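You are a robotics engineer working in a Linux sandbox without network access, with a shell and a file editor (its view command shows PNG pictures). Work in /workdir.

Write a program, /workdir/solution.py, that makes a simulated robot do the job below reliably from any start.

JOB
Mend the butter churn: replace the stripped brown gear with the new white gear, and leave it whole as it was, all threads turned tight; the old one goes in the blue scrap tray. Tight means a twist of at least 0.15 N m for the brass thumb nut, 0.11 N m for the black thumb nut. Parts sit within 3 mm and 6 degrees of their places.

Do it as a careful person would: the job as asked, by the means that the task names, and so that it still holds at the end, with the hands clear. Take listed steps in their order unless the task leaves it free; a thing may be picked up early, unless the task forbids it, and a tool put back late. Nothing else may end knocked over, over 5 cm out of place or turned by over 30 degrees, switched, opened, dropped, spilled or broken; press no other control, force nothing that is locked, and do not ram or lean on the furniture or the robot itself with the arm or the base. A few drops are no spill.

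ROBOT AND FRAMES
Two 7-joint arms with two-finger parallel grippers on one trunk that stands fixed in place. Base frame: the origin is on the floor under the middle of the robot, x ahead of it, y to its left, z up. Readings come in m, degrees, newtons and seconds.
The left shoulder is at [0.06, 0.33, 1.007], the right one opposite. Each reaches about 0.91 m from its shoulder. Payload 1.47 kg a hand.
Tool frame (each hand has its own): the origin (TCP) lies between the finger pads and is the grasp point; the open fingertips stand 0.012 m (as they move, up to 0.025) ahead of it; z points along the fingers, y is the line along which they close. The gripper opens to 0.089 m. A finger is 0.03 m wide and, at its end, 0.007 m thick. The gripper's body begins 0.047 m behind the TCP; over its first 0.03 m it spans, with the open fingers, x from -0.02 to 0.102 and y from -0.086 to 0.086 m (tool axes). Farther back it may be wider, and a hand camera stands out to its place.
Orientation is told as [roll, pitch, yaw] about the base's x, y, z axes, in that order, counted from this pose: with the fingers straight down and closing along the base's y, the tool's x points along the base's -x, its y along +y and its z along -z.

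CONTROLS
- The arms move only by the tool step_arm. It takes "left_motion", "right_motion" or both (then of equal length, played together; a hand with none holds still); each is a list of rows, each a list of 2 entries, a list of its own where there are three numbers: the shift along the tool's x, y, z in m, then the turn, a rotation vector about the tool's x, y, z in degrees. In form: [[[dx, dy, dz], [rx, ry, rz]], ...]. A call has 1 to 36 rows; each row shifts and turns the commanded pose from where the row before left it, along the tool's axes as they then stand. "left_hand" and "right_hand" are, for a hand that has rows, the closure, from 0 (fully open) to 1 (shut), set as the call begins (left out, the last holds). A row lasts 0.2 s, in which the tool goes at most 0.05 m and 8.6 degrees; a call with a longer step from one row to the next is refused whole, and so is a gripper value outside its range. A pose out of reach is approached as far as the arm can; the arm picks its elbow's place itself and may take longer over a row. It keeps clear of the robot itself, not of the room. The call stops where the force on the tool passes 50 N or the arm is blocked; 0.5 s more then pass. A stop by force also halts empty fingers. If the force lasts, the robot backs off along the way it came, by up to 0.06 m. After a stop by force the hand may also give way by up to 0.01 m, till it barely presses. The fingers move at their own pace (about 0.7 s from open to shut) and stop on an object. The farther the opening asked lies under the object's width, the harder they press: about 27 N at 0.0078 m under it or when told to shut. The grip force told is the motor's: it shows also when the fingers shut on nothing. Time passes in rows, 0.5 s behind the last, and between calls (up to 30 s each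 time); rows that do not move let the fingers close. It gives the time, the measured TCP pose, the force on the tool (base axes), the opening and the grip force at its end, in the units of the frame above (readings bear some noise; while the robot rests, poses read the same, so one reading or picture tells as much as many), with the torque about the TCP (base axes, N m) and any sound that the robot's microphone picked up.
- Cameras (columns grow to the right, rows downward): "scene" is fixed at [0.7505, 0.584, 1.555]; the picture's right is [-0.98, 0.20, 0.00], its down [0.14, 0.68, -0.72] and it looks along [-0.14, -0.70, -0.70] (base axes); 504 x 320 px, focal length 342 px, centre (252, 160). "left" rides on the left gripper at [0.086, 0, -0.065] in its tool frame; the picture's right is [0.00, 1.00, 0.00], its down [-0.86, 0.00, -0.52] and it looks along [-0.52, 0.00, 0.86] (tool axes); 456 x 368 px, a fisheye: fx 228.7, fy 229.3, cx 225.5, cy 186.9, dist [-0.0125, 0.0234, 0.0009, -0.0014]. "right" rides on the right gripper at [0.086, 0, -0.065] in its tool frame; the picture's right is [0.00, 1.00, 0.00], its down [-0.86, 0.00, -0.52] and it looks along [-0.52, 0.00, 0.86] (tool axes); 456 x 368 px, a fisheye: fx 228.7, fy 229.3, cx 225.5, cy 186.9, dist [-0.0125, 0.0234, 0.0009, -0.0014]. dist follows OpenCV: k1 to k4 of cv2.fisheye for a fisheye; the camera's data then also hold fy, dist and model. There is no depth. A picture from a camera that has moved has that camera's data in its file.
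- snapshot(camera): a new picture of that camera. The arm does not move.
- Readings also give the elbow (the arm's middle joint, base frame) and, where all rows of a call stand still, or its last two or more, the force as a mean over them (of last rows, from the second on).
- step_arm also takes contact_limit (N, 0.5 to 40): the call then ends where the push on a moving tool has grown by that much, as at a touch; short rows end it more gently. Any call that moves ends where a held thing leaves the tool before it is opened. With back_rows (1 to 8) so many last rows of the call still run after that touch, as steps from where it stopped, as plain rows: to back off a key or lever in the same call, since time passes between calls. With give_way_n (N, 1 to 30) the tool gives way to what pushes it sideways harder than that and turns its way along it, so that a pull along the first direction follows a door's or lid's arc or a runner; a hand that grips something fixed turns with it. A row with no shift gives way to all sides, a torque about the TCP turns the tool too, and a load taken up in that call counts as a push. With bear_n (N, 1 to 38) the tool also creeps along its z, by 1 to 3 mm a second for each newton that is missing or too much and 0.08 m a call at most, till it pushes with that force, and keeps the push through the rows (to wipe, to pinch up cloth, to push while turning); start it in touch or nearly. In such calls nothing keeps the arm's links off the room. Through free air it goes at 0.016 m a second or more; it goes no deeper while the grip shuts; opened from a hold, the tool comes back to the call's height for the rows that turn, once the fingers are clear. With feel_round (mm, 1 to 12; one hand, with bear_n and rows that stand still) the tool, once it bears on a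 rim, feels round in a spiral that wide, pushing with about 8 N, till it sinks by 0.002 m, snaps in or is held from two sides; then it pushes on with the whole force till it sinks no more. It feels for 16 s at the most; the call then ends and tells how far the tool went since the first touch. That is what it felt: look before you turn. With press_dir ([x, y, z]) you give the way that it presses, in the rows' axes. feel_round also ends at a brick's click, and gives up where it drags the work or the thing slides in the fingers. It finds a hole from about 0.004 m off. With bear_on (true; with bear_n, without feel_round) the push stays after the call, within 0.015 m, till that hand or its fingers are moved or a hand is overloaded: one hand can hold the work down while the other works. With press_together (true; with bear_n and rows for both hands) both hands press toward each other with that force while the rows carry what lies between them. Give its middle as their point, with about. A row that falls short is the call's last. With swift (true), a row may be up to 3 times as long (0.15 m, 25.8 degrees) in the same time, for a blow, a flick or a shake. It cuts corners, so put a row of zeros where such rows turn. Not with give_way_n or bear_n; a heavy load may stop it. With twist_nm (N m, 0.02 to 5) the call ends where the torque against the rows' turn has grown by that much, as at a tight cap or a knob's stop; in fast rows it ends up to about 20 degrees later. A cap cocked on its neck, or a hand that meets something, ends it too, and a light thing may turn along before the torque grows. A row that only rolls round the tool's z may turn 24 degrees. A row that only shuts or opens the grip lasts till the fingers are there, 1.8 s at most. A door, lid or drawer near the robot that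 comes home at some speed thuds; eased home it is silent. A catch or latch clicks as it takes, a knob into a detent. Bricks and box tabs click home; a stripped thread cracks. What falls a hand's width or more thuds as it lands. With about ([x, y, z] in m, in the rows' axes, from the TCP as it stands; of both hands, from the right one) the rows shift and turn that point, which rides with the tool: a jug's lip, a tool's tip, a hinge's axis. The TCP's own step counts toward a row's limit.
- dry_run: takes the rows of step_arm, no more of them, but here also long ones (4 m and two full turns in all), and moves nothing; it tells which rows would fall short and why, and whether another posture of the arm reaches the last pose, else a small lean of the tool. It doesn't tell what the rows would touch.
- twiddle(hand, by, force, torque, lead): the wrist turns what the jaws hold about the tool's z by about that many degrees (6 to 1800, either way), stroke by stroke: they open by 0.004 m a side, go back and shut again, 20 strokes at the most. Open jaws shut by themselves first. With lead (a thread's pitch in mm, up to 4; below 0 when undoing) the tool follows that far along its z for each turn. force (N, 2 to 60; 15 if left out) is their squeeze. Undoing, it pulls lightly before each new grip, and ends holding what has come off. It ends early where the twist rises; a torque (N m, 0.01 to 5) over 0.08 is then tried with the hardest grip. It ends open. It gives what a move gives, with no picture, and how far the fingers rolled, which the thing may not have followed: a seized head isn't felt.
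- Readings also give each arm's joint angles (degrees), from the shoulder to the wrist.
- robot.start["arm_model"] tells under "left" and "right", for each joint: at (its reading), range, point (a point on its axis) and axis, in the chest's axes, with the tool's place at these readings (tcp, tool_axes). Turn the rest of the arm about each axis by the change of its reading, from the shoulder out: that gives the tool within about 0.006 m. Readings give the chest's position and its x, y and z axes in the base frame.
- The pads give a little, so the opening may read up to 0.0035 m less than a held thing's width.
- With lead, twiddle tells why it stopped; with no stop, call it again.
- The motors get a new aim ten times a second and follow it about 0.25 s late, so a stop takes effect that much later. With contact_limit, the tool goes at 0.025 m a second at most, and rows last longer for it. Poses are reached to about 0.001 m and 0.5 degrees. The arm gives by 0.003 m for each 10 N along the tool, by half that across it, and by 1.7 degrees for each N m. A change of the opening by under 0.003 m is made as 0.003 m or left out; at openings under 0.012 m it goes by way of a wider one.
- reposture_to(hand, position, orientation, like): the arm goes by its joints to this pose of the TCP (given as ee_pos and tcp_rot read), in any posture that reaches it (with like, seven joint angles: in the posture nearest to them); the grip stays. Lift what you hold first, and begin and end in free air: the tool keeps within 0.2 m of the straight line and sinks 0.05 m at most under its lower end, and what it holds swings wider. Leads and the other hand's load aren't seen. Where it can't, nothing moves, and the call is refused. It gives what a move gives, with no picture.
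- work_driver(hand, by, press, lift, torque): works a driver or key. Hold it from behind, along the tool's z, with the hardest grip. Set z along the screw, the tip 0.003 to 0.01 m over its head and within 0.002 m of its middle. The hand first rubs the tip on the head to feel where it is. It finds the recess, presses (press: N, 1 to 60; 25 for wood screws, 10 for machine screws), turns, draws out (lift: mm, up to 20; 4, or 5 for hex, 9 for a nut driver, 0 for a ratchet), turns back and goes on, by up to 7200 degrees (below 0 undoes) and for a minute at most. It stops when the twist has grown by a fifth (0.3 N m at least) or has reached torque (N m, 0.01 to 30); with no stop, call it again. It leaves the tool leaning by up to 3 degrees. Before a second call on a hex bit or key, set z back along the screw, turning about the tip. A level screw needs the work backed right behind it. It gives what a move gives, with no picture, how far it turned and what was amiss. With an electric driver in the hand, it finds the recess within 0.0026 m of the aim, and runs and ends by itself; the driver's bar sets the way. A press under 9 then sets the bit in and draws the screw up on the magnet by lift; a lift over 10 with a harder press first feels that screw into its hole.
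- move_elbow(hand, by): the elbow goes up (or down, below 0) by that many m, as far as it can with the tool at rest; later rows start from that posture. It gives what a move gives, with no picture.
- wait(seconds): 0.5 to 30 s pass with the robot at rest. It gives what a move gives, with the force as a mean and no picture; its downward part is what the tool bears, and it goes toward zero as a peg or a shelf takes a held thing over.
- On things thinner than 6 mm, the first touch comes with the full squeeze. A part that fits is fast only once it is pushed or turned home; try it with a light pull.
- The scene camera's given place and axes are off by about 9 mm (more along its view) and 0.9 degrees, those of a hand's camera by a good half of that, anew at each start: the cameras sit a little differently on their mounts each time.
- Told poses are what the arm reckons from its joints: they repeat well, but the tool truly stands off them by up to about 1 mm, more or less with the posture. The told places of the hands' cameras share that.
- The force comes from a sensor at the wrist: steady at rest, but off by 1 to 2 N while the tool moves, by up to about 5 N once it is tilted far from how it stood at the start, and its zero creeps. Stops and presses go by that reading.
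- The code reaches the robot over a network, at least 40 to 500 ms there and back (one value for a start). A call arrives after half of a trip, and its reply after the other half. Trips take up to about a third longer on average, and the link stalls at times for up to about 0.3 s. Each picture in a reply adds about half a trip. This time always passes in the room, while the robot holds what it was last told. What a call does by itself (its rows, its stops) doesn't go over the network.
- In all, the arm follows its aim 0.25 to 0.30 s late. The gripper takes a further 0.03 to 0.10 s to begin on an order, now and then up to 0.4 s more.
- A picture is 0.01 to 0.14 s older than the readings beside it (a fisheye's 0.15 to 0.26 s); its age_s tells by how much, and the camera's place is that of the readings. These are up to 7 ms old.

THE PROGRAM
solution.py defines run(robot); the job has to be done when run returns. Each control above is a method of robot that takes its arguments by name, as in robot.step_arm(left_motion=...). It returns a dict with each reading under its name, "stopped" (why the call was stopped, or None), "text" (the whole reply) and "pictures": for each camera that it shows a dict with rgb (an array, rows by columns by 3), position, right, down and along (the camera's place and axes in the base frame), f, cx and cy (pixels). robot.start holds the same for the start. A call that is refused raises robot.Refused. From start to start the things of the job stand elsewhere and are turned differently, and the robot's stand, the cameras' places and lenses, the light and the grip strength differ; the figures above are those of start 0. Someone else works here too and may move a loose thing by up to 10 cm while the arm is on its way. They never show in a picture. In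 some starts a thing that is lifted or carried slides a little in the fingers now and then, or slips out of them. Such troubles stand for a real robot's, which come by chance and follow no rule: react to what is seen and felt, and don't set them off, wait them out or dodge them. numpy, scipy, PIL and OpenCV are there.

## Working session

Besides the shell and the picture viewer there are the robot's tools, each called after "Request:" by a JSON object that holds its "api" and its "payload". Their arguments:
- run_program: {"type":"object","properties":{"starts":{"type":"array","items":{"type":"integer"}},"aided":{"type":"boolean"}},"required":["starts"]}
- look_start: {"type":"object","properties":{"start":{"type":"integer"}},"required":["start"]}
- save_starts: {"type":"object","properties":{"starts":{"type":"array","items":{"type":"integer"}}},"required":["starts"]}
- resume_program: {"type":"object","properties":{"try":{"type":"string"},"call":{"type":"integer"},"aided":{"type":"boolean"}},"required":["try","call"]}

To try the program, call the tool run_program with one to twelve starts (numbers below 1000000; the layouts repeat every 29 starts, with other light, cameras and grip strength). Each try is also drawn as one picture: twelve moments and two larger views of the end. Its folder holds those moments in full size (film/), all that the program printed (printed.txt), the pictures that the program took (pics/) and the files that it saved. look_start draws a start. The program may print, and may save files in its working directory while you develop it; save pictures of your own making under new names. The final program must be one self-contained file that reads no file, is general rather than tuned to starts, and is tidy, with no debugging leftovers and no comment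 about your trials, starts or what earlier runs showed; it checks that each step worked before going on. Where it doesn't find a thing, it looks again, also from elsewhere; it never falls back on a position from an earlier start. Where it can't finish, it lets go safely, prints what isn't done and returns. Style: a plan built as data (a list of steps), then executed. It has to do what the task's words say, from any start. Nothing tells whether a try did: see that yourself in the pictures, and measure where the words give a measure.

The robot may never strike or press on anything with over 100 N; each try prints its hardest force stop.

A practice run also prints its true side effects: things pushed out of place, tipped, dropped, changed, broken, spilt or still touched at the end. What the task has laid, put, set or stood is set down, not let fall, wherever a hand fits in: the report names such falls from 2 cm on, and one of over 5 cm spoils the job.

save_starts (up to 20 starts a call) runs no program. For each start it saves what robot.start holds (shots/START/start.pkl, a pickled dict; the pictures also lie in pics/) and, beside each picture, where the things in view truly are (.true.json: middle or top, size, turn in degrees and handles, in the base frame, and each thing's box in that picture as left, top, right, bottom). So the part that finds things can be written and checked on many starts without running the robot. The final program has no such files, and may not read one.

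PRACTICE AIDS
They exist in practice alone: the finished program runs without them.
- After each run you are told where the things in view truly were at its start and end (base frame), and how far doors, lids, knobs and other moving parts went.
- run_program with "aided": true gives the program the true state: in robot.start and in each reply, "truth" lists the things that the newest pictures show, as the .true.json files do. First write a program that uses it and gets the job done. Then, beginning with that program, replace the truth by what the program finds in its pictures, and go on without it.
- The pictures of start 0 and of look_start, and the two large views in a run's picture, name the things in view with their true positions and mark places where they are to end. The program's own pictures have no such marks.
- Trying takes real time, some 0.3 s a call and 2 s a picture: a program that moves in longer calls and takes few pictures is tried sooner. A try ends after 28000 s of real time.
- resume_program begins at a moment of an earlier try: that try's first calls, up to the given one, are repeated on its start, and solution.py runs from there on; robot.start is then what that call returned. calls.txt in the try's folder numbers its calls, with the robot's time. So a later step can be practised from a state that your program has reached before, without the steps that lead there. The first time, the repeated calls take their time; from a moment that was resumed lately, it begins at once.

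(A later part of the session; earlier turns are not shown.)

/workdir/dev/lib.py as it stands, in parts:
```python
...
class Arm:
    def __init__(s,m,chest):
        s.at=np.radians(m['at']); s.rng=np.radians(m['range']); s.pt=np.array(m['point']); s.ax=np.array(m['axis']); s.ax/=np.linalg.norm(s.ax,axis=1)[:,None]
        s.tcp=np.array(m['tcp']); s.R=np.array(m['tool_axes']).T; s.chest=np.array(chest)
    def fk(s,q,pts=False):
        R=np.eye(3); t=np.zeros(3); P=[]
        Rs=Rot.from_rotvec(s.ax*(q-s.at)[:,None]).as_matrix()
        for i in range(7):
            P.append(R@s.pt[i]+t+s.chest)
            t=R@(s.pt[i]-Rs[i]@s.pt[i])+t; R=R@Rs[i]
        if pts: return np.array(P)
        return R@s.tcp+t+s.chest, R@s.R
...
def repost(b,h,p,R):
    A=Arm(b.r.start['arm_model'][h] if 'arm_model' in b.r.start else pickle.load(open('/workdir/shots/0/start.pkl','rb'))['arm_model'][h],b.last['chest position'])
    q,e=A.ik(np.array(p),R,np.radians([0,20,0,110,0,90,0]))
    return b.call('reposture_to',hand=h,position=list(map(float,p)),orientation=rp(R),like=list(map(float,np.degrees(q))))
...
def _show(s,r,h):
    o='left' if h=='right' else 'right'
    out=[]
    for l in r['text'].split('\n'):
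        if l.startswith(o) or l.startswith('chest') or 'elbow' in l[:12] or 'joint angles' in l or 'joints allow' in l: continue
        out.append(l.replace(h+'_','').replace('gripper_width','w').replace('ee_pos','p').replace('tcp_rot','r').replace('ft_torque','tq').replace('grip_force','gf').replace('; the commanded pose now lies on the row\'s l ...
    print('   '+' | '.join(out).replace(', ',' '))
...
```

View /tmp/m.png

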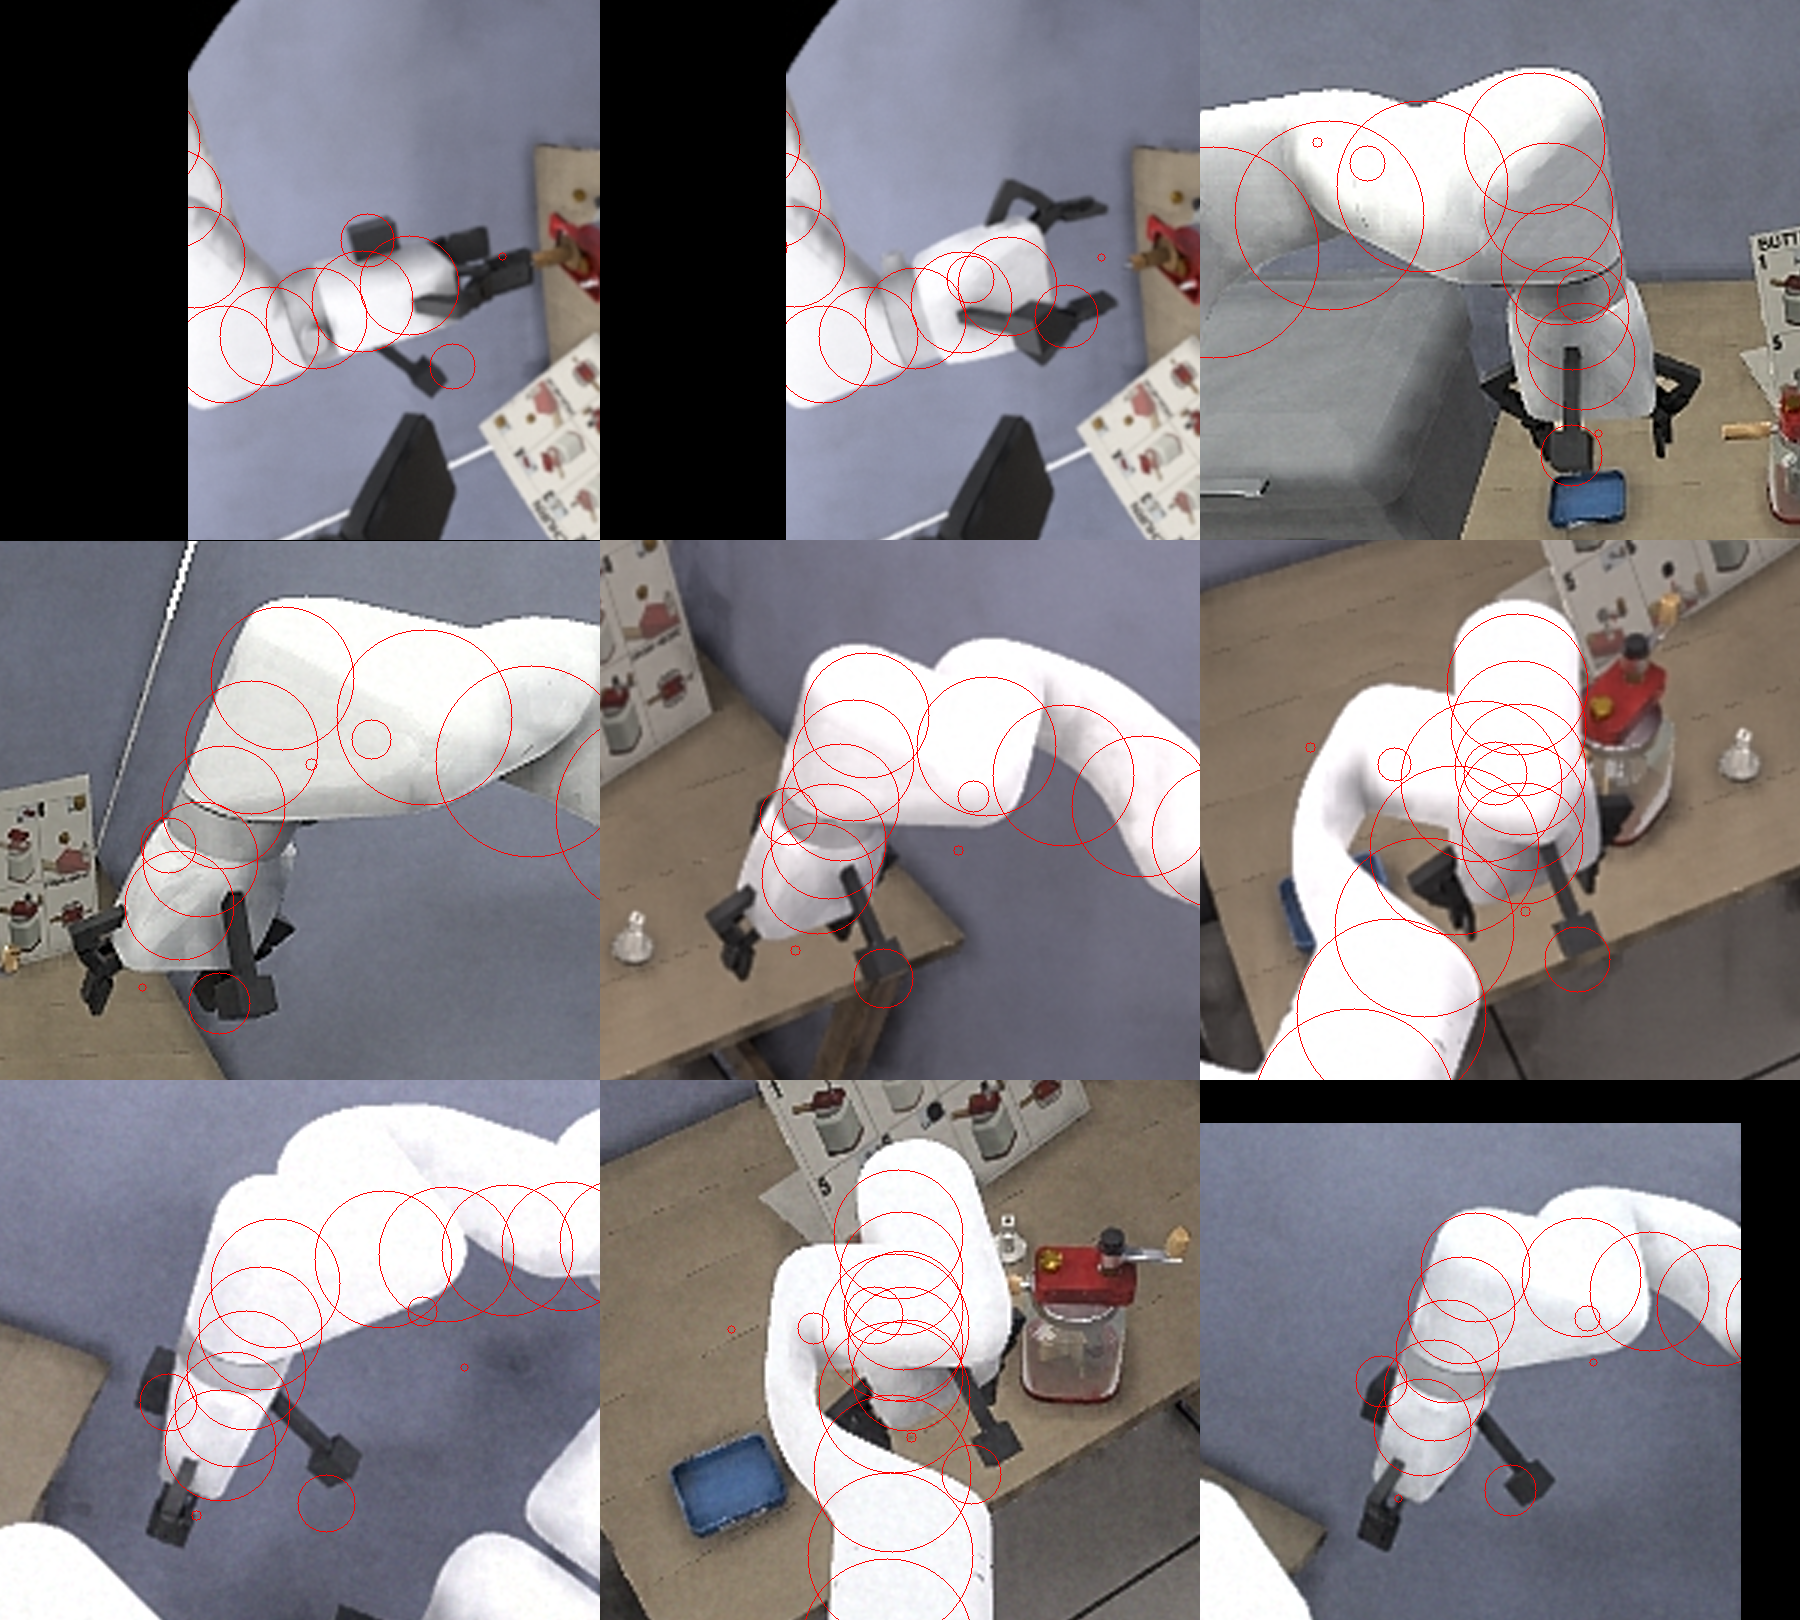

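```bash
mkdir -p /workdir/src && cd /workdir && cat > src/a_head.py <<'EOF'
"""Mends the butter churn: takes it apart, swaps the gear and puts it together again.

Lengths are in m, angles in degrees.  A hand's pose is (x, y, z, yaw, lean x, lean y), where the lean
tells how far the fingers point away from straight down.  A thing's place is (x, y, z of its foot, yaw).
"""
from dataclasses import dataclass

import cv2
import numpy as np
from scipy import ndimage
from scipy.optimize import least_squares
from scipy.spatial.transform import Rotation


class Trouble(Exception):
    """A step did not work."""


# ---------------------------------------------------------------- geometry

FINGERS_DOWN = np.diag([-1.0, 1.0, -1.0])
UP = np.array([0.0, 0.0, 1.0])


def norm(v):
    return np.linalg.norm(v, axis=-1)


def unit(v):
    return v / np.maximum(norm(v), 1e-9)[..., None]


def wrap(angle, period=360.0):
    return (angle + period / 2) % period - period / 2


def heading(yaw):
    a = np.radians(yaw)
    return np.stack([np.cos(a), np.sin(a), np.zeros_like(a)], -1)


def bearing(v):
    return np.degrees(np.arctan2(v[..., 1], v[..., 0]))


def turned(rotvec):
    return Rotation.from_rotvec(rotvec, degrees=True).as_matrix()


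def yawed(yaw):
    return turned(np.multiply.outer(yaw, UP))


def axes_of(pose):
    """The tool's axes, as columns, at one pose or at many."""
    lean = np.stack([pose[..., 5], -pose[..., 4], np.zeros_like(pose[..., 4])], -1)
    return turned(lean) @ yawed(pose[..., 3]) @ FINGERS_DOWN


def pose_of(position, axes, near_yaw):
    z = axes[:, 2]
    lean = unit(z[:2]) * np.degrees(np.arctan2(norm(z[:2]), -z[2]))
    upright = turned([-lean[1], lean[0], 0.0]) @ axes @ FINGERS_DOWN
    return np.r_[position, near_yaw + wrap(bearing(upright[:, 0]) - near_yaw), lean]


def tool_pose(position, yaw, tilt=0.0):
    """Poses with a level closing line; a tilt swings the fingers toward the camera's side."""
    yaw = np.asarray(yaw, float)
    lean = -np.asarray(tilt, float)[..., None] * heading(yaw)[..., :2]
    return np.concatenate([position, yaw[..., None], lean], -1)


def shifted(pose, dx=0.0, dy=0.0, dz=0.0, yaw=0.0):
    return pose + np.array([dx, dy, dz, yaw, 0.0, 0.0])


def point_of(place, x=0.0, z=0.0):
    """The point x along a thing's own axis and z over its foot."""
    return place[..., :3] + x * heading(place[..., 3]) + z * UP


def sampled(poses, step, turn):
    """Poses along the straight legs between the given ones, without the first."""
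    out = []
    for a, b in zip(poses, poses[1:]):
        angle = np.hypot(b[3] - a[3], norm(b[4:] - a[4:]))
        count = int(np.ceil(max(norm(b[:3] - a[:3]) / step, angle / turn, 1e-6)))
        out += [a + (b - a) * (i + 1) / count for i in range(count)]
    return np.array(out)


def tips_ahead(opening):
    """How far the fingertips stand ahead of the TCP."""
    return float(np.interp(opening, [0.0, 0.022, 0.036, 0.06, 0.089], [0.0247, 0.025, 0.0243, 0.0212, 0.0126]))


EOF
cat > src/c_hand.py <<'EOF'
# ---------------------------------------------------------------- a hand and its arm

FULL_OPENING = 0.0888
STILL = [[0.0, 0.0, 0.0], [0.0, 0.0, 0.0]]
CAMERA_AT = np.array([0.086, 0.0, -0.065])
WRIST_RANGE = 160.0


class Hand:
    """Moves one hand, keeps track of its commanded pose and knows the arm's shape."""

    def __init__(self, robot, side):
        self.robot, self.side, self.reply = robot, side, robot.start
        self.sign = 1.0 if side == "left" else -1.0
        self.model = robot.start["arm_model"][side]
        self.chest = np.array(robot.start["chest position"])
        points, tcp = np.array(self.model["point"]), np.array(self.model["tcp"])
        self.shoulder = points[0] + self.chest
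        self.upper, self.fore = norm(points[3] - points[0]), norm(points[4] - points[3])
        self.length = float((tcp - points[4]) @ np.array(self.model["tool_axes"][2]))
        self.offset = np.sqrt(norm(tcp - points[4]) ** 2 - self.length ** 2)
        self.rest = tool_pose(np.r_[self.shoulder[:2] + [0.33, 0.04 * self.sign], self.shoulder[2] + 0.12], 180.0)
        self.aim = self.rest.copy()
        self.aim = self.pose
        self.mount = np.zeros(6)
        self.held = None

    def reading(self, name):
        return np.array(self.reply[f"{self.side}_{name}"], float)

    @property
    def pose(self):
        axes = Rotation.from_euler("xyz", self.reading("tcp_rot"), degrees=True).as_matrix() @ FINGERS_DOWN
        return pose_of(self.reading("ee_pos"), axes, self.aim[3])

    @property
    def opening(self):
        return float(self.reading("gripper_width"))

    def outward(self, position):
        """The yaw at which the wrist is in the middle of its range, with the camera facing the robot."""
        return 180.0 + bearing(position[..., :3] - self.shoulder)

    def wrist_yaw(self, position, yaw):
        middle = self.outward(position)
        return middle + wrap(yaw - middle)

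    def play(self, rows, opening=None, **options):
        if opening is not None:
            options[f"{self.side}_hand"] = float(np.clip(1 - opening / FULL_OPENING, 0, 1))
        self.reply = self.robot.step_arm(**{f"{self.side}_motion": rows}, **options)
        return self.reply["stopped"]

    def move(self, *poses, step=0.035, turn=8.0, settle=0, opening=None, **options):
        """Goes through the poses; tells why it stopped, if it did.  Rows are cut to the robot's resolution."""
        targets = sampled([self.aim, *poses], step, turn)
        for first in range(0, len(targets), 32):
            chunk, rows = targets[first:first + 32], []
            start, position, axes = self.aim, self.aim[:3], axes_of(self.aim)
            for target in chunk:
                shift = np.round(axes.T @ (target[:3] - position), 4)
                rotvec = np.round(Rotation.from_matrix(axes.T @ axes_of(target)).as_rotvec(degrees=True), 1)
                position, axes = position + axes @ shift, axes @ turned(rotvec)
                rows.append([shift.tolist(), rotvec.tolist()])
            last = first + 32 >= len(targets)
            stopped = self.play(rows + [STILL] * (settle if last else 0), opening, **options)
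            self.aim = pose_of(position, axes, chunk[-1][3])
            if stopped:
                self.resume_from(np.vstack([start, chunk]))
                return stopped
            if last and not options:
                error = self.pose - self.aim
                astray = norm(error[:3]) > 0.003 or norm(error[3:]) > 1.5
                self.aim = self.aim + error * (1.0 if astray else 0.3 if settle else 0.0)
        return None

    def resume_from(self, path):
        """After a stop the commanded pose lies on the path as far as the tool got, or is the measured one."""
        path = sampled(list(path), 0.0002, 1.0)
        self.aim = path[np.argmin(norm(path[:, :3] - self.reading("ee_pos")))]
        if "row's line" not in self.reply["text"] or norm(self.aim[:3] - self.pose[:3]) > 0.003:
            self.aim = self.pose

    def feel(self, dz, force, step=0.003):
        """Goes up or down slowly; tells whether it met something."""
        return bool(self.move(shifted(self.aim, dz=dz), step=step, contact_limit=force))

    def grip(self, opening):
        self.play([STILL], opening)
        return self.opening

    def roll(self, yaw, dz=0.0, rate=23.0, opening=None, **options):
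        """Rolls the upright hand to a yaw, after the fingers have had time to move; tells whether it stopped."""
        count = int(np.ceil(abs(yaw - self.aim[3]) / rate)) or 1
        turns = np.diff(np.round(np.linspace(0, self.aim[3] - yaw, count + 1), 1))
        sinks = np.diff(np.round(np.linspace(0, -dz, count + 1), 4))
        rows = [[[0.0, 0.0, float(s)], [0.0, 0.0, float(t)]] for s, t in zip(sinks, turns)]
        before = self.reading("joint angles")[6]
        stopped = self.play([STILL] * (0 if opening is None else 4) + rows, opening, **options)
        if stopped or "bear_n" in options:
            self.adopt_roll(before)
        else:
            self.aim = shifted(self.aim, dz=-sinks.sum(), yaw=-turns.sum())
        return bool(stopped)

    def adopt_roll(self, joint_before):
        """Takes the measured pose for the commanded one after the wrist has rolled by an unknown angle."""
        self.aim = shifted(self.aim, yaw=self.sign * (self.reading("joint angles")[6] - joint_before))
        self.aim = self.pose

    def tool_at(self, joints):
        """The tool's position and axes at these joint angles."""
        position, axes = np.array(self.model["tcp"]), np.array(self.model["tool_axes"]).T
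        for angle, at, point, axis in list(zip(joints, *(self.model[k] for k in ("at", "point", "axis"))))[::-1]:
            turn = turned(unit(np.array(axis)) * (angle - at))
            position, axes = turn @ (position - point) + point, turn @ axes
        return position + self.chest, axes

    def straighten(self):
        """Goes to the rest pose with the elbow up, in the plane of shoulder and wrist."""
        def miss(joints):
            position, axes = self.tool_at(joints)
            twist = Rotation.from_matrix(axes.T @ axes_of(self.rest)).as_rotvec()
            return np.r_[position - self.rest[:3], 0.2 * twist, 1e-3 * joints[2]]

        joints = least_squares(miss, [0.0, -10.0, 0.0, 110.0, 0.0, 80.0, 0.0]).x
        self.reply = self.robot.reposture_to(hand=self.side, position=self.rest[:3].tolist(),
                                             orientation=[0.0, 0.0, 180.0], like=joints.tolist())
        self.aim = self.rest.copy()
        if norm(self.pose[:3] - self.rest[:3]) > 0.01:
            self.aim = self.pose
            raise Trouble(f"the {self.side} arm did not get to its rest pose")

    def limbs(self, poses):
        """For many poses: how much reach is to spare, the wrist, the forearm's way and the wrist's outer side."""
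        z = axes_of(poses)[:, :, 2]
        flange = poses[:, :3] - self.length * z
        forearm = unit(flange - self.shoulder) - 0.25 * UP
        for _ in range(4):
            across = unit(forearm - z * np.sum(forearm * z, -1, keepdims=True))
            wrist = flange - self.offset * across
            span = norm(wrist - self.shoulder)
            line = (wrist - self.shoulder) / span[:, None]
            above = unit(UP - line * line[:, 2:])
            cosine = (self.fore ** 2 + span ** 2 - self.upper ** 2) / (2 * self.fore * span)
            dip = (np.arccos(np.clip(cosine, -1, 1)) + 0.22)[:, None]
            forearm = line * np.cos(dip) - above * np.sin(dip)
        hinge = np.cross(forearm, z)
        twisted = np.sum(unit(hinge) * np.cross(above, line), -1) < 0.5
        wound = np.abs(poses[:, 3] - self.outward(poses)) > WRIST_RANGE + 5
        spare = np.where(twisted | wound | (norm(hinge) < 0.15), -1.0, self.upper + self.fore - span)
        return spare, wrist, forearm, self.sign * unit(hinge)

    def spheres(self, poses, opening, load=()):
        """For many poses: the reach to spare and balls that enclose arm, hand and load (in tool axes)."""
        spare, wrist, forearm, outer = self.limbs(poses)
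        tip, half = tips_ahead(opening), opening / 2
        balls = [(0.093, 0, -0.075, 0.026), (0.06, 0, -0.105, 0.015), (-0.045, 0, -0.11, 0.027),
                 (0, 0, -0.17, 0.045), (0, 0, -0.21, 0.045), (0, 0, -0.25, 0.045), *load]
        for s in (1, -1):
            balls += [(x, s * (half + 0.004), tip - back, 0.008) for x in (-0.008, 0.008) for back in (0.008, 0.026)]
            balls += [(0, s * (half + 0.016), -0.03, 0.018), (0, s * (0.046 + half / 2), -0.058, 0.018),
                      (0, s * 0.02, -0.08, 0.036), (0, s * 0.015, -0.12, 0.04)]
        balls = np.array(balls, float)
        centres = poses[:, None, :3] + np.einsum("nij,kj->nki", axes_of(poses), balls[:, :3])
        arm = np.array([(0, -0.015, 0.048), (0, 0.06, 0.043), (0.06, 0.065, 0.04), (0.12, 0.035, 0.043),
                        (0.18, 0, 0.046), (0.25, 0, 0.05), (0.32, 0, 0.055)])
        limbs = wrist[:, None] - arm[:, :1] * forearm[:, None] + arm[:, 1:2] * outer[:, None]
        link = (wrist + poses[:, :3] - 0.18 * axes_of(poses)[:, :, 2])[:, None] / 2
        return spare, np.concatenate([centres, limbs, link], 1), np.r_[balls[:, 3], arm[:, 2], 0.045]


EOF
cat > /tmp/t.py <<'EOF'
import pickle,json,sys,types
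exec(open('src/a_head.py').read()+open('src/c_hand.py').read())
sys.path.insert(0,'dev'); from kin import Arm
np.set_printoptions(precision=3,suppress=True,linewidth=150)
d=pickle.load(open('shots/0/start.pkl','rb'))
for side in ['right','left']:
    h=Hand(types.SimpleNamespace(start=d),side); A=Arm(d['arm_model'][side],d['chest position'])
    print(h.upper,h.fore,h.length,h.offset,h.aim)
    for p,yaw,t in [((0.65,-0.2,0.97),180,0),((0.85,-0.11,0.8),195,30),((0.85,-0.11,0.8),195,50),((0.85,-0.11,0.8),170,45),((0.82,-0.2,0.8),220,35),((0.88,-0.11,0.8),195,50)]:
        p=np.array(p); 
        if side=='left': p[1]*=-1; yaw=360-yaw
        P=tool_pose(p,yaw,t); sp,w,f,o=h.limbs(P[None])
        q0=np.radians([0,50,0,60,0,40,0]); 
        def ff(q):
            a,b=A.fk(q); return np.r_[a-p,0.2*Rotation.from_matrix(b.T@axes_of(P)).as_rotvec(),0.1*q[2]]
        r=least_squares(ff,q0); q=r.x
        print(sp,w,A.fk(q,True)[4],o,np.degrees(q).round(),norm(r.fun).round(4))
EOF
python3 /tmp/t.py
```

```text
0.29772364702858256 0.35121954672255923 0.24676651999999996 0.07598897687881845 [  0.42   -0.257   1.169 359.9     0.      0.   ]
[0.081] [[ 0.576 -0.216  1.217]] [ 0.576 -0.216  1.217] [[ 0.215 -0.977 -0.   ]] [12. 27.  0. 81. -0. 73. 12.] 0.0
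[0.017] [[ 0.668 -0.16   0.976]] [ 0.668 -0.16   0.976] [[ 0.273 -0.962  0.009]] [16. 68. -0. 49. -1. 32.  1.] 0.0
[-0.031] [[ 0.716 -0.154  1.017]] [ 0.634 -0.203  0.907] [[ 0.259 -0.966  0.001]] [ 12.  64.  -0.  69. -29.  -4.  27.] 0.0
[0.03] [[ 0.65  -0.149  0.959]] [ 0.648 -0.147  0.957] [[ 0.592 -0.459  0.663]] [ 17.  65.   0.  58. -53.  24.  71.] 0.0
[0.056] [[ 0.647 -0.255  0.984]] [ 0.647 -0.255  0.984] [[-0.288 -0.806 -0.517]] [  7.  56.   0.  71.  41.  29. -65.] 0.0
[-1.] [[ 0.651 -0.175  0.9  ]] [ 0.65  -0.172  0.9  ] [[ 0.182 -0.979 -0.092]] [15. 71.  0. 57. -0.  2.  0.] 0.0
0.2977065165561547 0.3511294205844904 0.24688344 0.07596990887033105 [0.383 0.081 1.107 0.    0.    0.1  ]
[0.08] [[0.576 0.216 1.217]] [0.576 0.216 1.217] [[0.215 0.977 0.   ]] [12. 27. -0. 81.  0. 73. 12.] 0.0
[0.017] [[0.668 0.16  0.976]] [0.667 0.16  0.976] [[0.273 0.962 0.009]] [16. 68.  0. 49. -1. 32.  1.] 0.0
[-0.031] [[0.716 0.154 1.017]] [0.62 0.17 0.9 ] [[0.259 0.966 0.001]] [16. 64. -0. 71.  3. -5. -2.] 0.0012
[0.03] [[0.65  0.148 0.959]] [0.648 0.147 0.957] [[0.592 0.459 0.663]] [ 17.  65.  -0.  58. -53.  24.  71.] 0.0
[0.056] [[0.647 0.255 0.984]] [0.647 0.255 0.984] [[-0.288  0.806 -0.517]] [  7.  56.   0.  71.  41.  29. -65.] 0.0
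[-1.] [[0.651 0.175 0.901]] [0.65  0.172 0.9  ] [[ 0.184  0.979 -0.09 ]] [15. 71.  0. 57. -0.  2.  0.] 0.0
```

```bash
cd /workdir && ls -la . src dev runs && cat src/a_head.py src/c_hand.py
```

```text
.:
total 40
drwxr-xr-x  8 agent agent 4096 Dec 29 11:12 .
drwxr-xr-x 22 root  root  4096 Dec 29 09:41 ..
drwxr-xr-x  2 agent agent 4096 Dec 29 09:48 dev
drwxr-xr-x  2 agent agent 4096 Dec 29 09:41 pics
drwxr-xr-x 17 agent agent 4096 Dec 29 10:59 runs
drwxr-xr-x 31 agent agent 4096 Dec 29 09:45 shots
-rw-r--r--  1 agent agent 5354 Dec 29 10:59 solution.py
drwxr-xr-x  2 agent agent 4096 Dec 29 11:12 src
drwxr-xr-x  3 agent agent 4096 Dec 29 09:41 start0

dev:
total 28
drwxr-xr-x 2 agent agent 4096 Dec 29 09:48 .
drwxr-xr-x 8 agent agent 4096 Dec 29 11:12 ..
-rw-r--r-- 1 agent agent 2164 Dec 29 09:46 base.py
-rw-r--r-- 1 agent agent 1034 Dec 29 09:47 kin.py
-rw-r--r-- 1 agent agent 4733 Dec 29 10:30 lib.py
-rw-r--r-- 1 agent agent  697 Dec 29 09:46 mont.py

runs:
total 68
drwxr-xr-x 17 agent agent 4096 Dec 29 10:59 .
drwxr-xr-x  8 agent agent 4096 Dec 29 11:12 ..
drwxr-xr-x  4 agent agent 4096 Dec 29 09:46 003_start0
drwxr-xr-x  4 agent agent 4096 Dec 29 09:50 004_start0
drwxr-xr-x  4 agent agent 4096 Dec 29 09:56 005_start0
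drwxr-xr-x  4 agent agent 4096 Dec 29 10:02 006_start0
drwxr-xr-x  4 agent agent 4096 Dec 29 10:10 007_start0
drwxr-xr-x  4 agent agent 4096 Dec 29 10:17 008_start0
drwxr-xr-x  4 agent agent 4096 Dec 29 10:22 009_start0
drwxr-xr-x  4 agent agent 4096 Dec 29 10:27 010_start0
drwxr-xr-x  4 agent agent 4096 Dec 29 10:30 011_start0
drwxr-xr-x  4 agent agent 4096 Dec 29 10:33 012_start0
drwxr-xr-x  4 agent agent 4096 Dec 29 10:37 013_start0
drwxr-xr-x  4 agent agent 4096 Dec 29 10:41 014_start0
drwxr-xr-x  4 agent agent 4096 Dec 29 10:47 015_start0
drwxr-xr-x  4 agent agent 4096 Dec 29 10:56 016_start0
drwxr-xr-x  4 agent agent 4096 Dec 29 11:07 017_start0

src:
total 24
drwxr-xr-x 2 agent agent 4096 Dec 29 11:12 .
drwxr-xr-x 8 agent agent 4096 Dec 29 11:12 ..
-rw-r--r-- 1 agent agent 2926 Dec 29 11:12 a_head.py
-rw-r--r-- 1 agent agent 9295 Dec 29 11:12 c_hand.py
"""Mends the butter churn: takes it apart, swaps the gear and puts it together again.

Lengths are in m, angles in degrees.  A hand's pose is (x, y, z, yaw, lean x, lean y), where the lean
tells how far the fingers point away from straight down.  A thing's place is (x, y, z of its foot, yaw).
"""
from dataclasses import dataclass

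import cv2
import numpy as np
from scipy import ndimage
from scipy.optimize import least_squares
from scipy.spatial.transform import Rotation


class Trouble(Exception):
    """A step did not work."""


# ---------------------------------------------------------------- geometry

FINGERS_DOWN = np.diag([-1.0, 1.0, -1.0])
UP = np.array([0.0, 0.0, 1.0])


def norm(v):
    return np.linalg.norm(v, axis=-1)


def unit(v):
    return v / np.maximum(norm(v), 1e-9)[..., None]


def wrap(angle, period=360.0):
    return (angle + period / 2) % period - period / 2


def heading(yaw):
    a = np.radians(yaw)
    return np.stack([np.cos(a), np.sin(a), np.zeros_like(a)], -1)


def bearing(v):
    return np.degrees(np.arctan2(v[..., 1], v[..., 0]))


def turned(rotvec):
    return Rotation.from_rotvec(rotvec, degrees=True).as_matrix()


def yawed(yaw):
    return turned(np.multiply.outer(yaw, UP))


def axes_of(pose):
    """The tool's axes, as columns, at one pose or at many."""
    lean = np.stack([pose[..., 5], -pose[..., 4], np.zeros_like(pose[..., 4])], -1)
    return turned(lean) @ yawed(pose[..., 3]) @ FINGERS_DOWN


def pose_of(position, axes, near_yaw):
    z = axes[:, 2]
    lean = unit(z[:2]) * np.degrees(np.arctan2(norm(z[:2]), -z[2]))
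    upright = turned([-lean[1], lean[0], 0.0]) @ axes @ FINGERS_DOWN
    return np.r_[position, near_yaw + wrap(bearing(upright[:, 0]) - near_yaw), lean]


def tool_pose(position, yaw, tilt=0.0):
    """Poses with a level closing line; a tilt swings the fingers toward the camera's side."""
    yaw = np.asarray(yaw, float)
    lean = -np.asarray(tilt, float)[..., None] * heading(yaw)[..., :2]
    return np.concatenate([position, yaw[..., None], lean], -1)


def shifted(pose, dx=0.0, dy=0.0, dz=0.0, yaw=0.0):
    return pose + np.array([dx, dy, dz, yaw, 0.0, 0.0])


def point_of(place, x=0.0, z=0.0):
    """The point x along a thing's own axis and z over its foot."""
    return place[..., :3] + x * heading(place[..., 3]) + z * UP


def sampled(poses, step, turn):
    """Poses along the straight legs between the given ones, without the first."""
    out = []
    for a, b in zip(poses, poses[1:]):
        angle = np.hypot(b[3] - a[3], norm(b[4:] - a[4:]))
        count = int(np.ceil(max(norm(b[:3] - a[:3]) / step, angle / turn, 1e-6)))
        out += [a + (b - a) * (i + 1) / count for i in range(count)]
    return np.array(out)


def tips_ahead(opening):
    """How far the fingertips stand ahead of the TCP."""
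    return float(np.interp(opening, [0.0, 0.022, 0.036, 0.06, 0.089], [0.0247, 0.025, 0.0243, 0.0212, 0.0126]))


# ---------------------------------------------------------------- a hand and its arm

FULL_OPENING = 0.0888
STILL = [[0.0, 0.0, 0.0], [0.0, 0.0, 0.0]]
CAMERA_AT = np.array([0.086, 0.0, -0.065])
WRIST_RANGE = 160.0


class Hand:
    """Moves one hand, keeps track of its commanded pose and knows the arm's shape."""

    def __init__(self, robot, side):
        self.robot, self.side, self.reply = robot, side, robot.start
        self.sign = 1.0 if side == "left" else -1.0
        self.model = robot.start["arm_model"][side]
        self.chest = np.array(robot.start["chest position"])
        points, tcp = np.array(self.model["point"]), np.array(self.model["tcp"])
        self.shoulder = points[0] + self.chest
        self.upper, self.fore = norm(points[3] - points[0]), norm(points[4] - points[3])
        self.length = float((tcp - points[4]) @ np.array(self.model["tool_axes"][2]))
        self.offset = np.sqrt(norm(tcp - points[4]) ** 2 - self.length ** 2)
        self.rest = tool_pose(np.r_[self.shoulder[:2] + [0.33, 0.04 * self.sign], self.shoulder[2] + 0.12], 180.0)
        self.aim = self.rest.copy()
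        self.aim = self.pose
        self.mount = np.zeros(6)
        self.held = None

    def reading(self, name):
        return np.array(self.reply[f"{self.side}_{name}"], float)

    @property
    def pose(self):
        axes = Rotation.from_euler("xyz", self.reading("tcp_rot"), degrees=True).as_matrix() @ FINGERS_DOWN
        return pose_of(self.reading("ee_pos"), axes, self.aim[3])

    @property
    def opening(self):
        return float(self.reading("gripper_width"))

    def outward(self, position):
        """The yaw at which the wrist is in the middle of its range, with the camera facing the robot."""
        return 180.0 + bearing(position[..., :3] - self.shoulder)

    def wrist_yaw(self, position, yaw):
        middle = self.outward(position)
        return middle + wrap(yaw - middle)

    def play(self, rows, opening=None, **options):
        if opening is not None:
            options[f"{self.side}_hand"] = float(np.clip(1 - opening / FULL_OPENING, 0, 1))
        self.reply = self.robot.step_arm(**{f"{self.side}_motion": rows}, **options)
        return self.reply["stopped"]

    def move(self, *poses, step=0.035, turn=8.0, settle=0, opening=None, **options):
        """Goes through the poses; tells why it stopped, if it did.  Rows are cut to the robot's resolution."""
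        targets = sampled([self.aim, *poses], step, turn)
        for first in range(0, len(targets), 32):
            chunk, rows = targets[first:first + 32], []
            start, position, axes = self.aim, self.aim[:3], axes_of(self.aim)
            for target in chunk:
                shift = np.round(axes.T @ (target[:3] - position), 4)
                rotvec = np.round(Rotation.from_matrix(axes.T @ axes_of(target)).as_rotvec(degrees=True), 1)
                position, axes = position + axes @ shift, axes @ turned(rotvec)
                rows.append([shift.tolist(), rotvec.tolist()])
            last = first + 32 >= len(targets)
            stopped = self.play(rows + [STILL] * (settle if last else 0), opening, **options)
            self.aim = pose_of(position, axes, chunk[-1][3])
            if stopped:
                self.resume_from(np.vstack([start, chunk]))
                return stopped
            if last and not options:
                error = self.pose - self.aim
                astray = norm(error[:3]) > 0.003 or norm(error[3:]) > 1.5
                self.aim = self.aim + error * (1.0 if astray else 0.3 if settle else 0.0)
        return None

    def resume_from(self, path):
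        """After a stop the commanded pose lies on the path as far as the tool got, or is the measured one."""
        path = sampled(list(path), 0.0002, 1.0)
        self.aim = path[np.argmin(norm(path[:, :3] - self.reading("ee_pos")))]
        if "row's line" not in self.reply["text"] or norm(self.aim[:3] - self.pose[:3]) > 0.003:
            self.aim = self.pose

    def feel(self, dz, force, step=0.003):
        """Goes up or down slowly; tells whether it met something."""
        return bool(self.move(shifted(self.aim, dz=dz), step=step, contact_limit=force))

    def grip(self, opening):
        self.play([STILL], opening)
        return self.opening

    def roll(self, yaw, dz=0.0, rate=23.0, opening=None, **options):
        """Rolls the upright hand to a yaw, after the fingers have had time to move; tells whether it stopped."""
        count = int(np.ceil(abs(yaw - self.aim[3]) / rate)) or 1
        turns = np.diff(np.round(np.linspace(0, self.aim[3] - yaw, count + 1), 1))
        sinks = np.diff(np.round(np.linspace(0, -dz, count + 1), 4))
        rows = [[[0.0, 0.0, float(s)], [0.0, 0.0, float(t)]] for s, t in zip(sinks, turns)]
        before = self.reading("joint angles")[6]
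        stopped = self.play([STILL] * (0 if opening is None else 4) + rows, opening, **options)
        if stopped or "bear_n" in options:
            self.adopt_roll(before)
        else:
            self.aim = shifted(self.aim, dz=-sinks.sum(), yaw=-turns.sum())
        return bool(stopped)

    def adopt_roll(self, joint_before):
        """Takes the measured pose for the commanded one after the wrist has rolled by an unknown angle."""
        self.aim = shifted(self.aim, yaw=self.sign * (self.reading("joint angles")[6] - joint_before))
        self.aim = self.pose

    def tool_at(self, joints):
        """The tool's position and axes at these joint angles."""
        position, axes = np.array(self.model["tcp"]), np.array(self.model["tool_axes"]).T
        for angle, at, point, axis in list(zip(joints, *(self.model[k] for k in ("at", "point", "axis"))))[::-1]:
            turn = turned(unit(np.array(axis)) * (angle - at))
            position, axes = turn @ (position - point) + point, turn @ axes
        return position + self.chest, axes

    def straighten(self):
        """Goes to the rest pose with the elbow up, in the plane of shoulder and wrist."""
        def miss(joints):
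            position, axes = self.tool_at(joints)
            twist = Rotation.from_matrix(axes.T @ axes_of(self.rest)).as_rotvec()
            return np.r_[position - self.rest[:3], 0.2 * twist, 1e-3 * joints[2]]

        joints = least_squares(miss, [0.0, -10.0, 0.0, 110.0, 0.0, 80.0, 0.0]).x
        self.reply = self.robot.reposture_to(hand=self.side, position=self.rest[:3].tolist(),
                                             orientation=[0.0, 0.0, 180.0], like=joints.tolist())
        self.aim = self.rest.copy()
        if norm(self.pose[:3] - self.rest[:3]) > 0.01:
            self.aim = self.pose
            raise Trouble(f"the {self.side} arm did not get to its rest pose")

    def limbs(self, poses):
        """For many poses: how much reach is to spare, the wrist, the forearm's way and the wrist's outer side."""
        z = axes_of(poses)[:, :, 2]
        flange = poses[:, :3] - self.length * z
        forearm = unit(flange - self.shoulder) - 0.25 * UP
        for _ in range(4):
            across = unit(forearm - z * np.sum(forearm * z, -1, keepdims=True))
            wrist = flange - self.offset * across
            span = norm(wrist - self.shoulder)
            line = (wrist - self.shoulder) / span[:, None]
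            above = unit(UP - line * line[:, 2:])
            cosine = (self.fore ** 2 + span ** 2 - self.upper ** 2) / (2 * self.fore * span)
            dip = (np.arccos(np.clip(cosine, -1, 1)) + 0.22)[:, None]
            forearm = line * np.cos(dip) - above * np.sin(dip)
        hinge = np.cross(forearm, z)
        twisted = np.sum(unit(hinge) * np.cross(above, line), -1) < 0.5
        wound = np.abs(poses[:, 3] - self.outward(poses)) > WRIST_RANGE + 5
        spare = np.where(twisted | wound | (norm(hinge) < 0.15), -1.0, self.upper + self.fore - span)
        return spare, wrist, forearm, self.sign * unit(hinge)

    def spheres(self, poses, opening, load=()):
        """For many poses: the reach to spare and balls that enclose arm, hand and load (in tool axes)."""
        spare, wrist, forearm, outer = self.limbs(poses)
        tip, half = tips_ahead(opening), opening / 2
        balls = [(0.093, 0, -0.075, 0.026), (0.06, 0, -0.105, 0.015), (-0.045, 0, -0.11, 0.027),
                 (0, 0, -0.17, 0.045), (0, 0, -0.21, 0.045), (0, 0, -0.25, 0.045), *load]
        for s in (1, -1):
            balls += [(x, s * (half + 0.004), tip - back, 0.008) for x in (-0.008, 0.008) for back in (0.008, 0.026)]
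            balls += [(0, s * (half + 0.016), -0.03, 0.018), (0, s * (0.046 + half / 2), -0.058, 0.018),
                      (0, s * 0.02, -0.08, 0.036), (0, s * 0.015, -0.12, 0.04)]
        balls = np.array(balls, float)
        centres = poses[:, None, :3] + np.einsum("nij,kj->nki", axes_of(poses), balls[:, :3])
        arm = np.array([(0, -0.015, 0.048), (0, 0.06, 0.043), (0.06, 0.065, 0.04), (0.12, 0.035, 0.043),
                        (0.18, 0, 0.046), (0.25, 0, 0.05), (0.32, 0, 0.055)])
        limbs = wrist[:, None] - arm[:, :1] * forearm[:, None] + arm[:, 1:2] * outer[:, None]
        link = (wrist + poses[:, :3] - 0.18 * axes_of(poses)[:, :, 2])[:, None] / 2
        return spare, np.concatenate([centres, limbs, link], 1), np.r_[balls[:, 3], arm[:, 2], 0.045]
```

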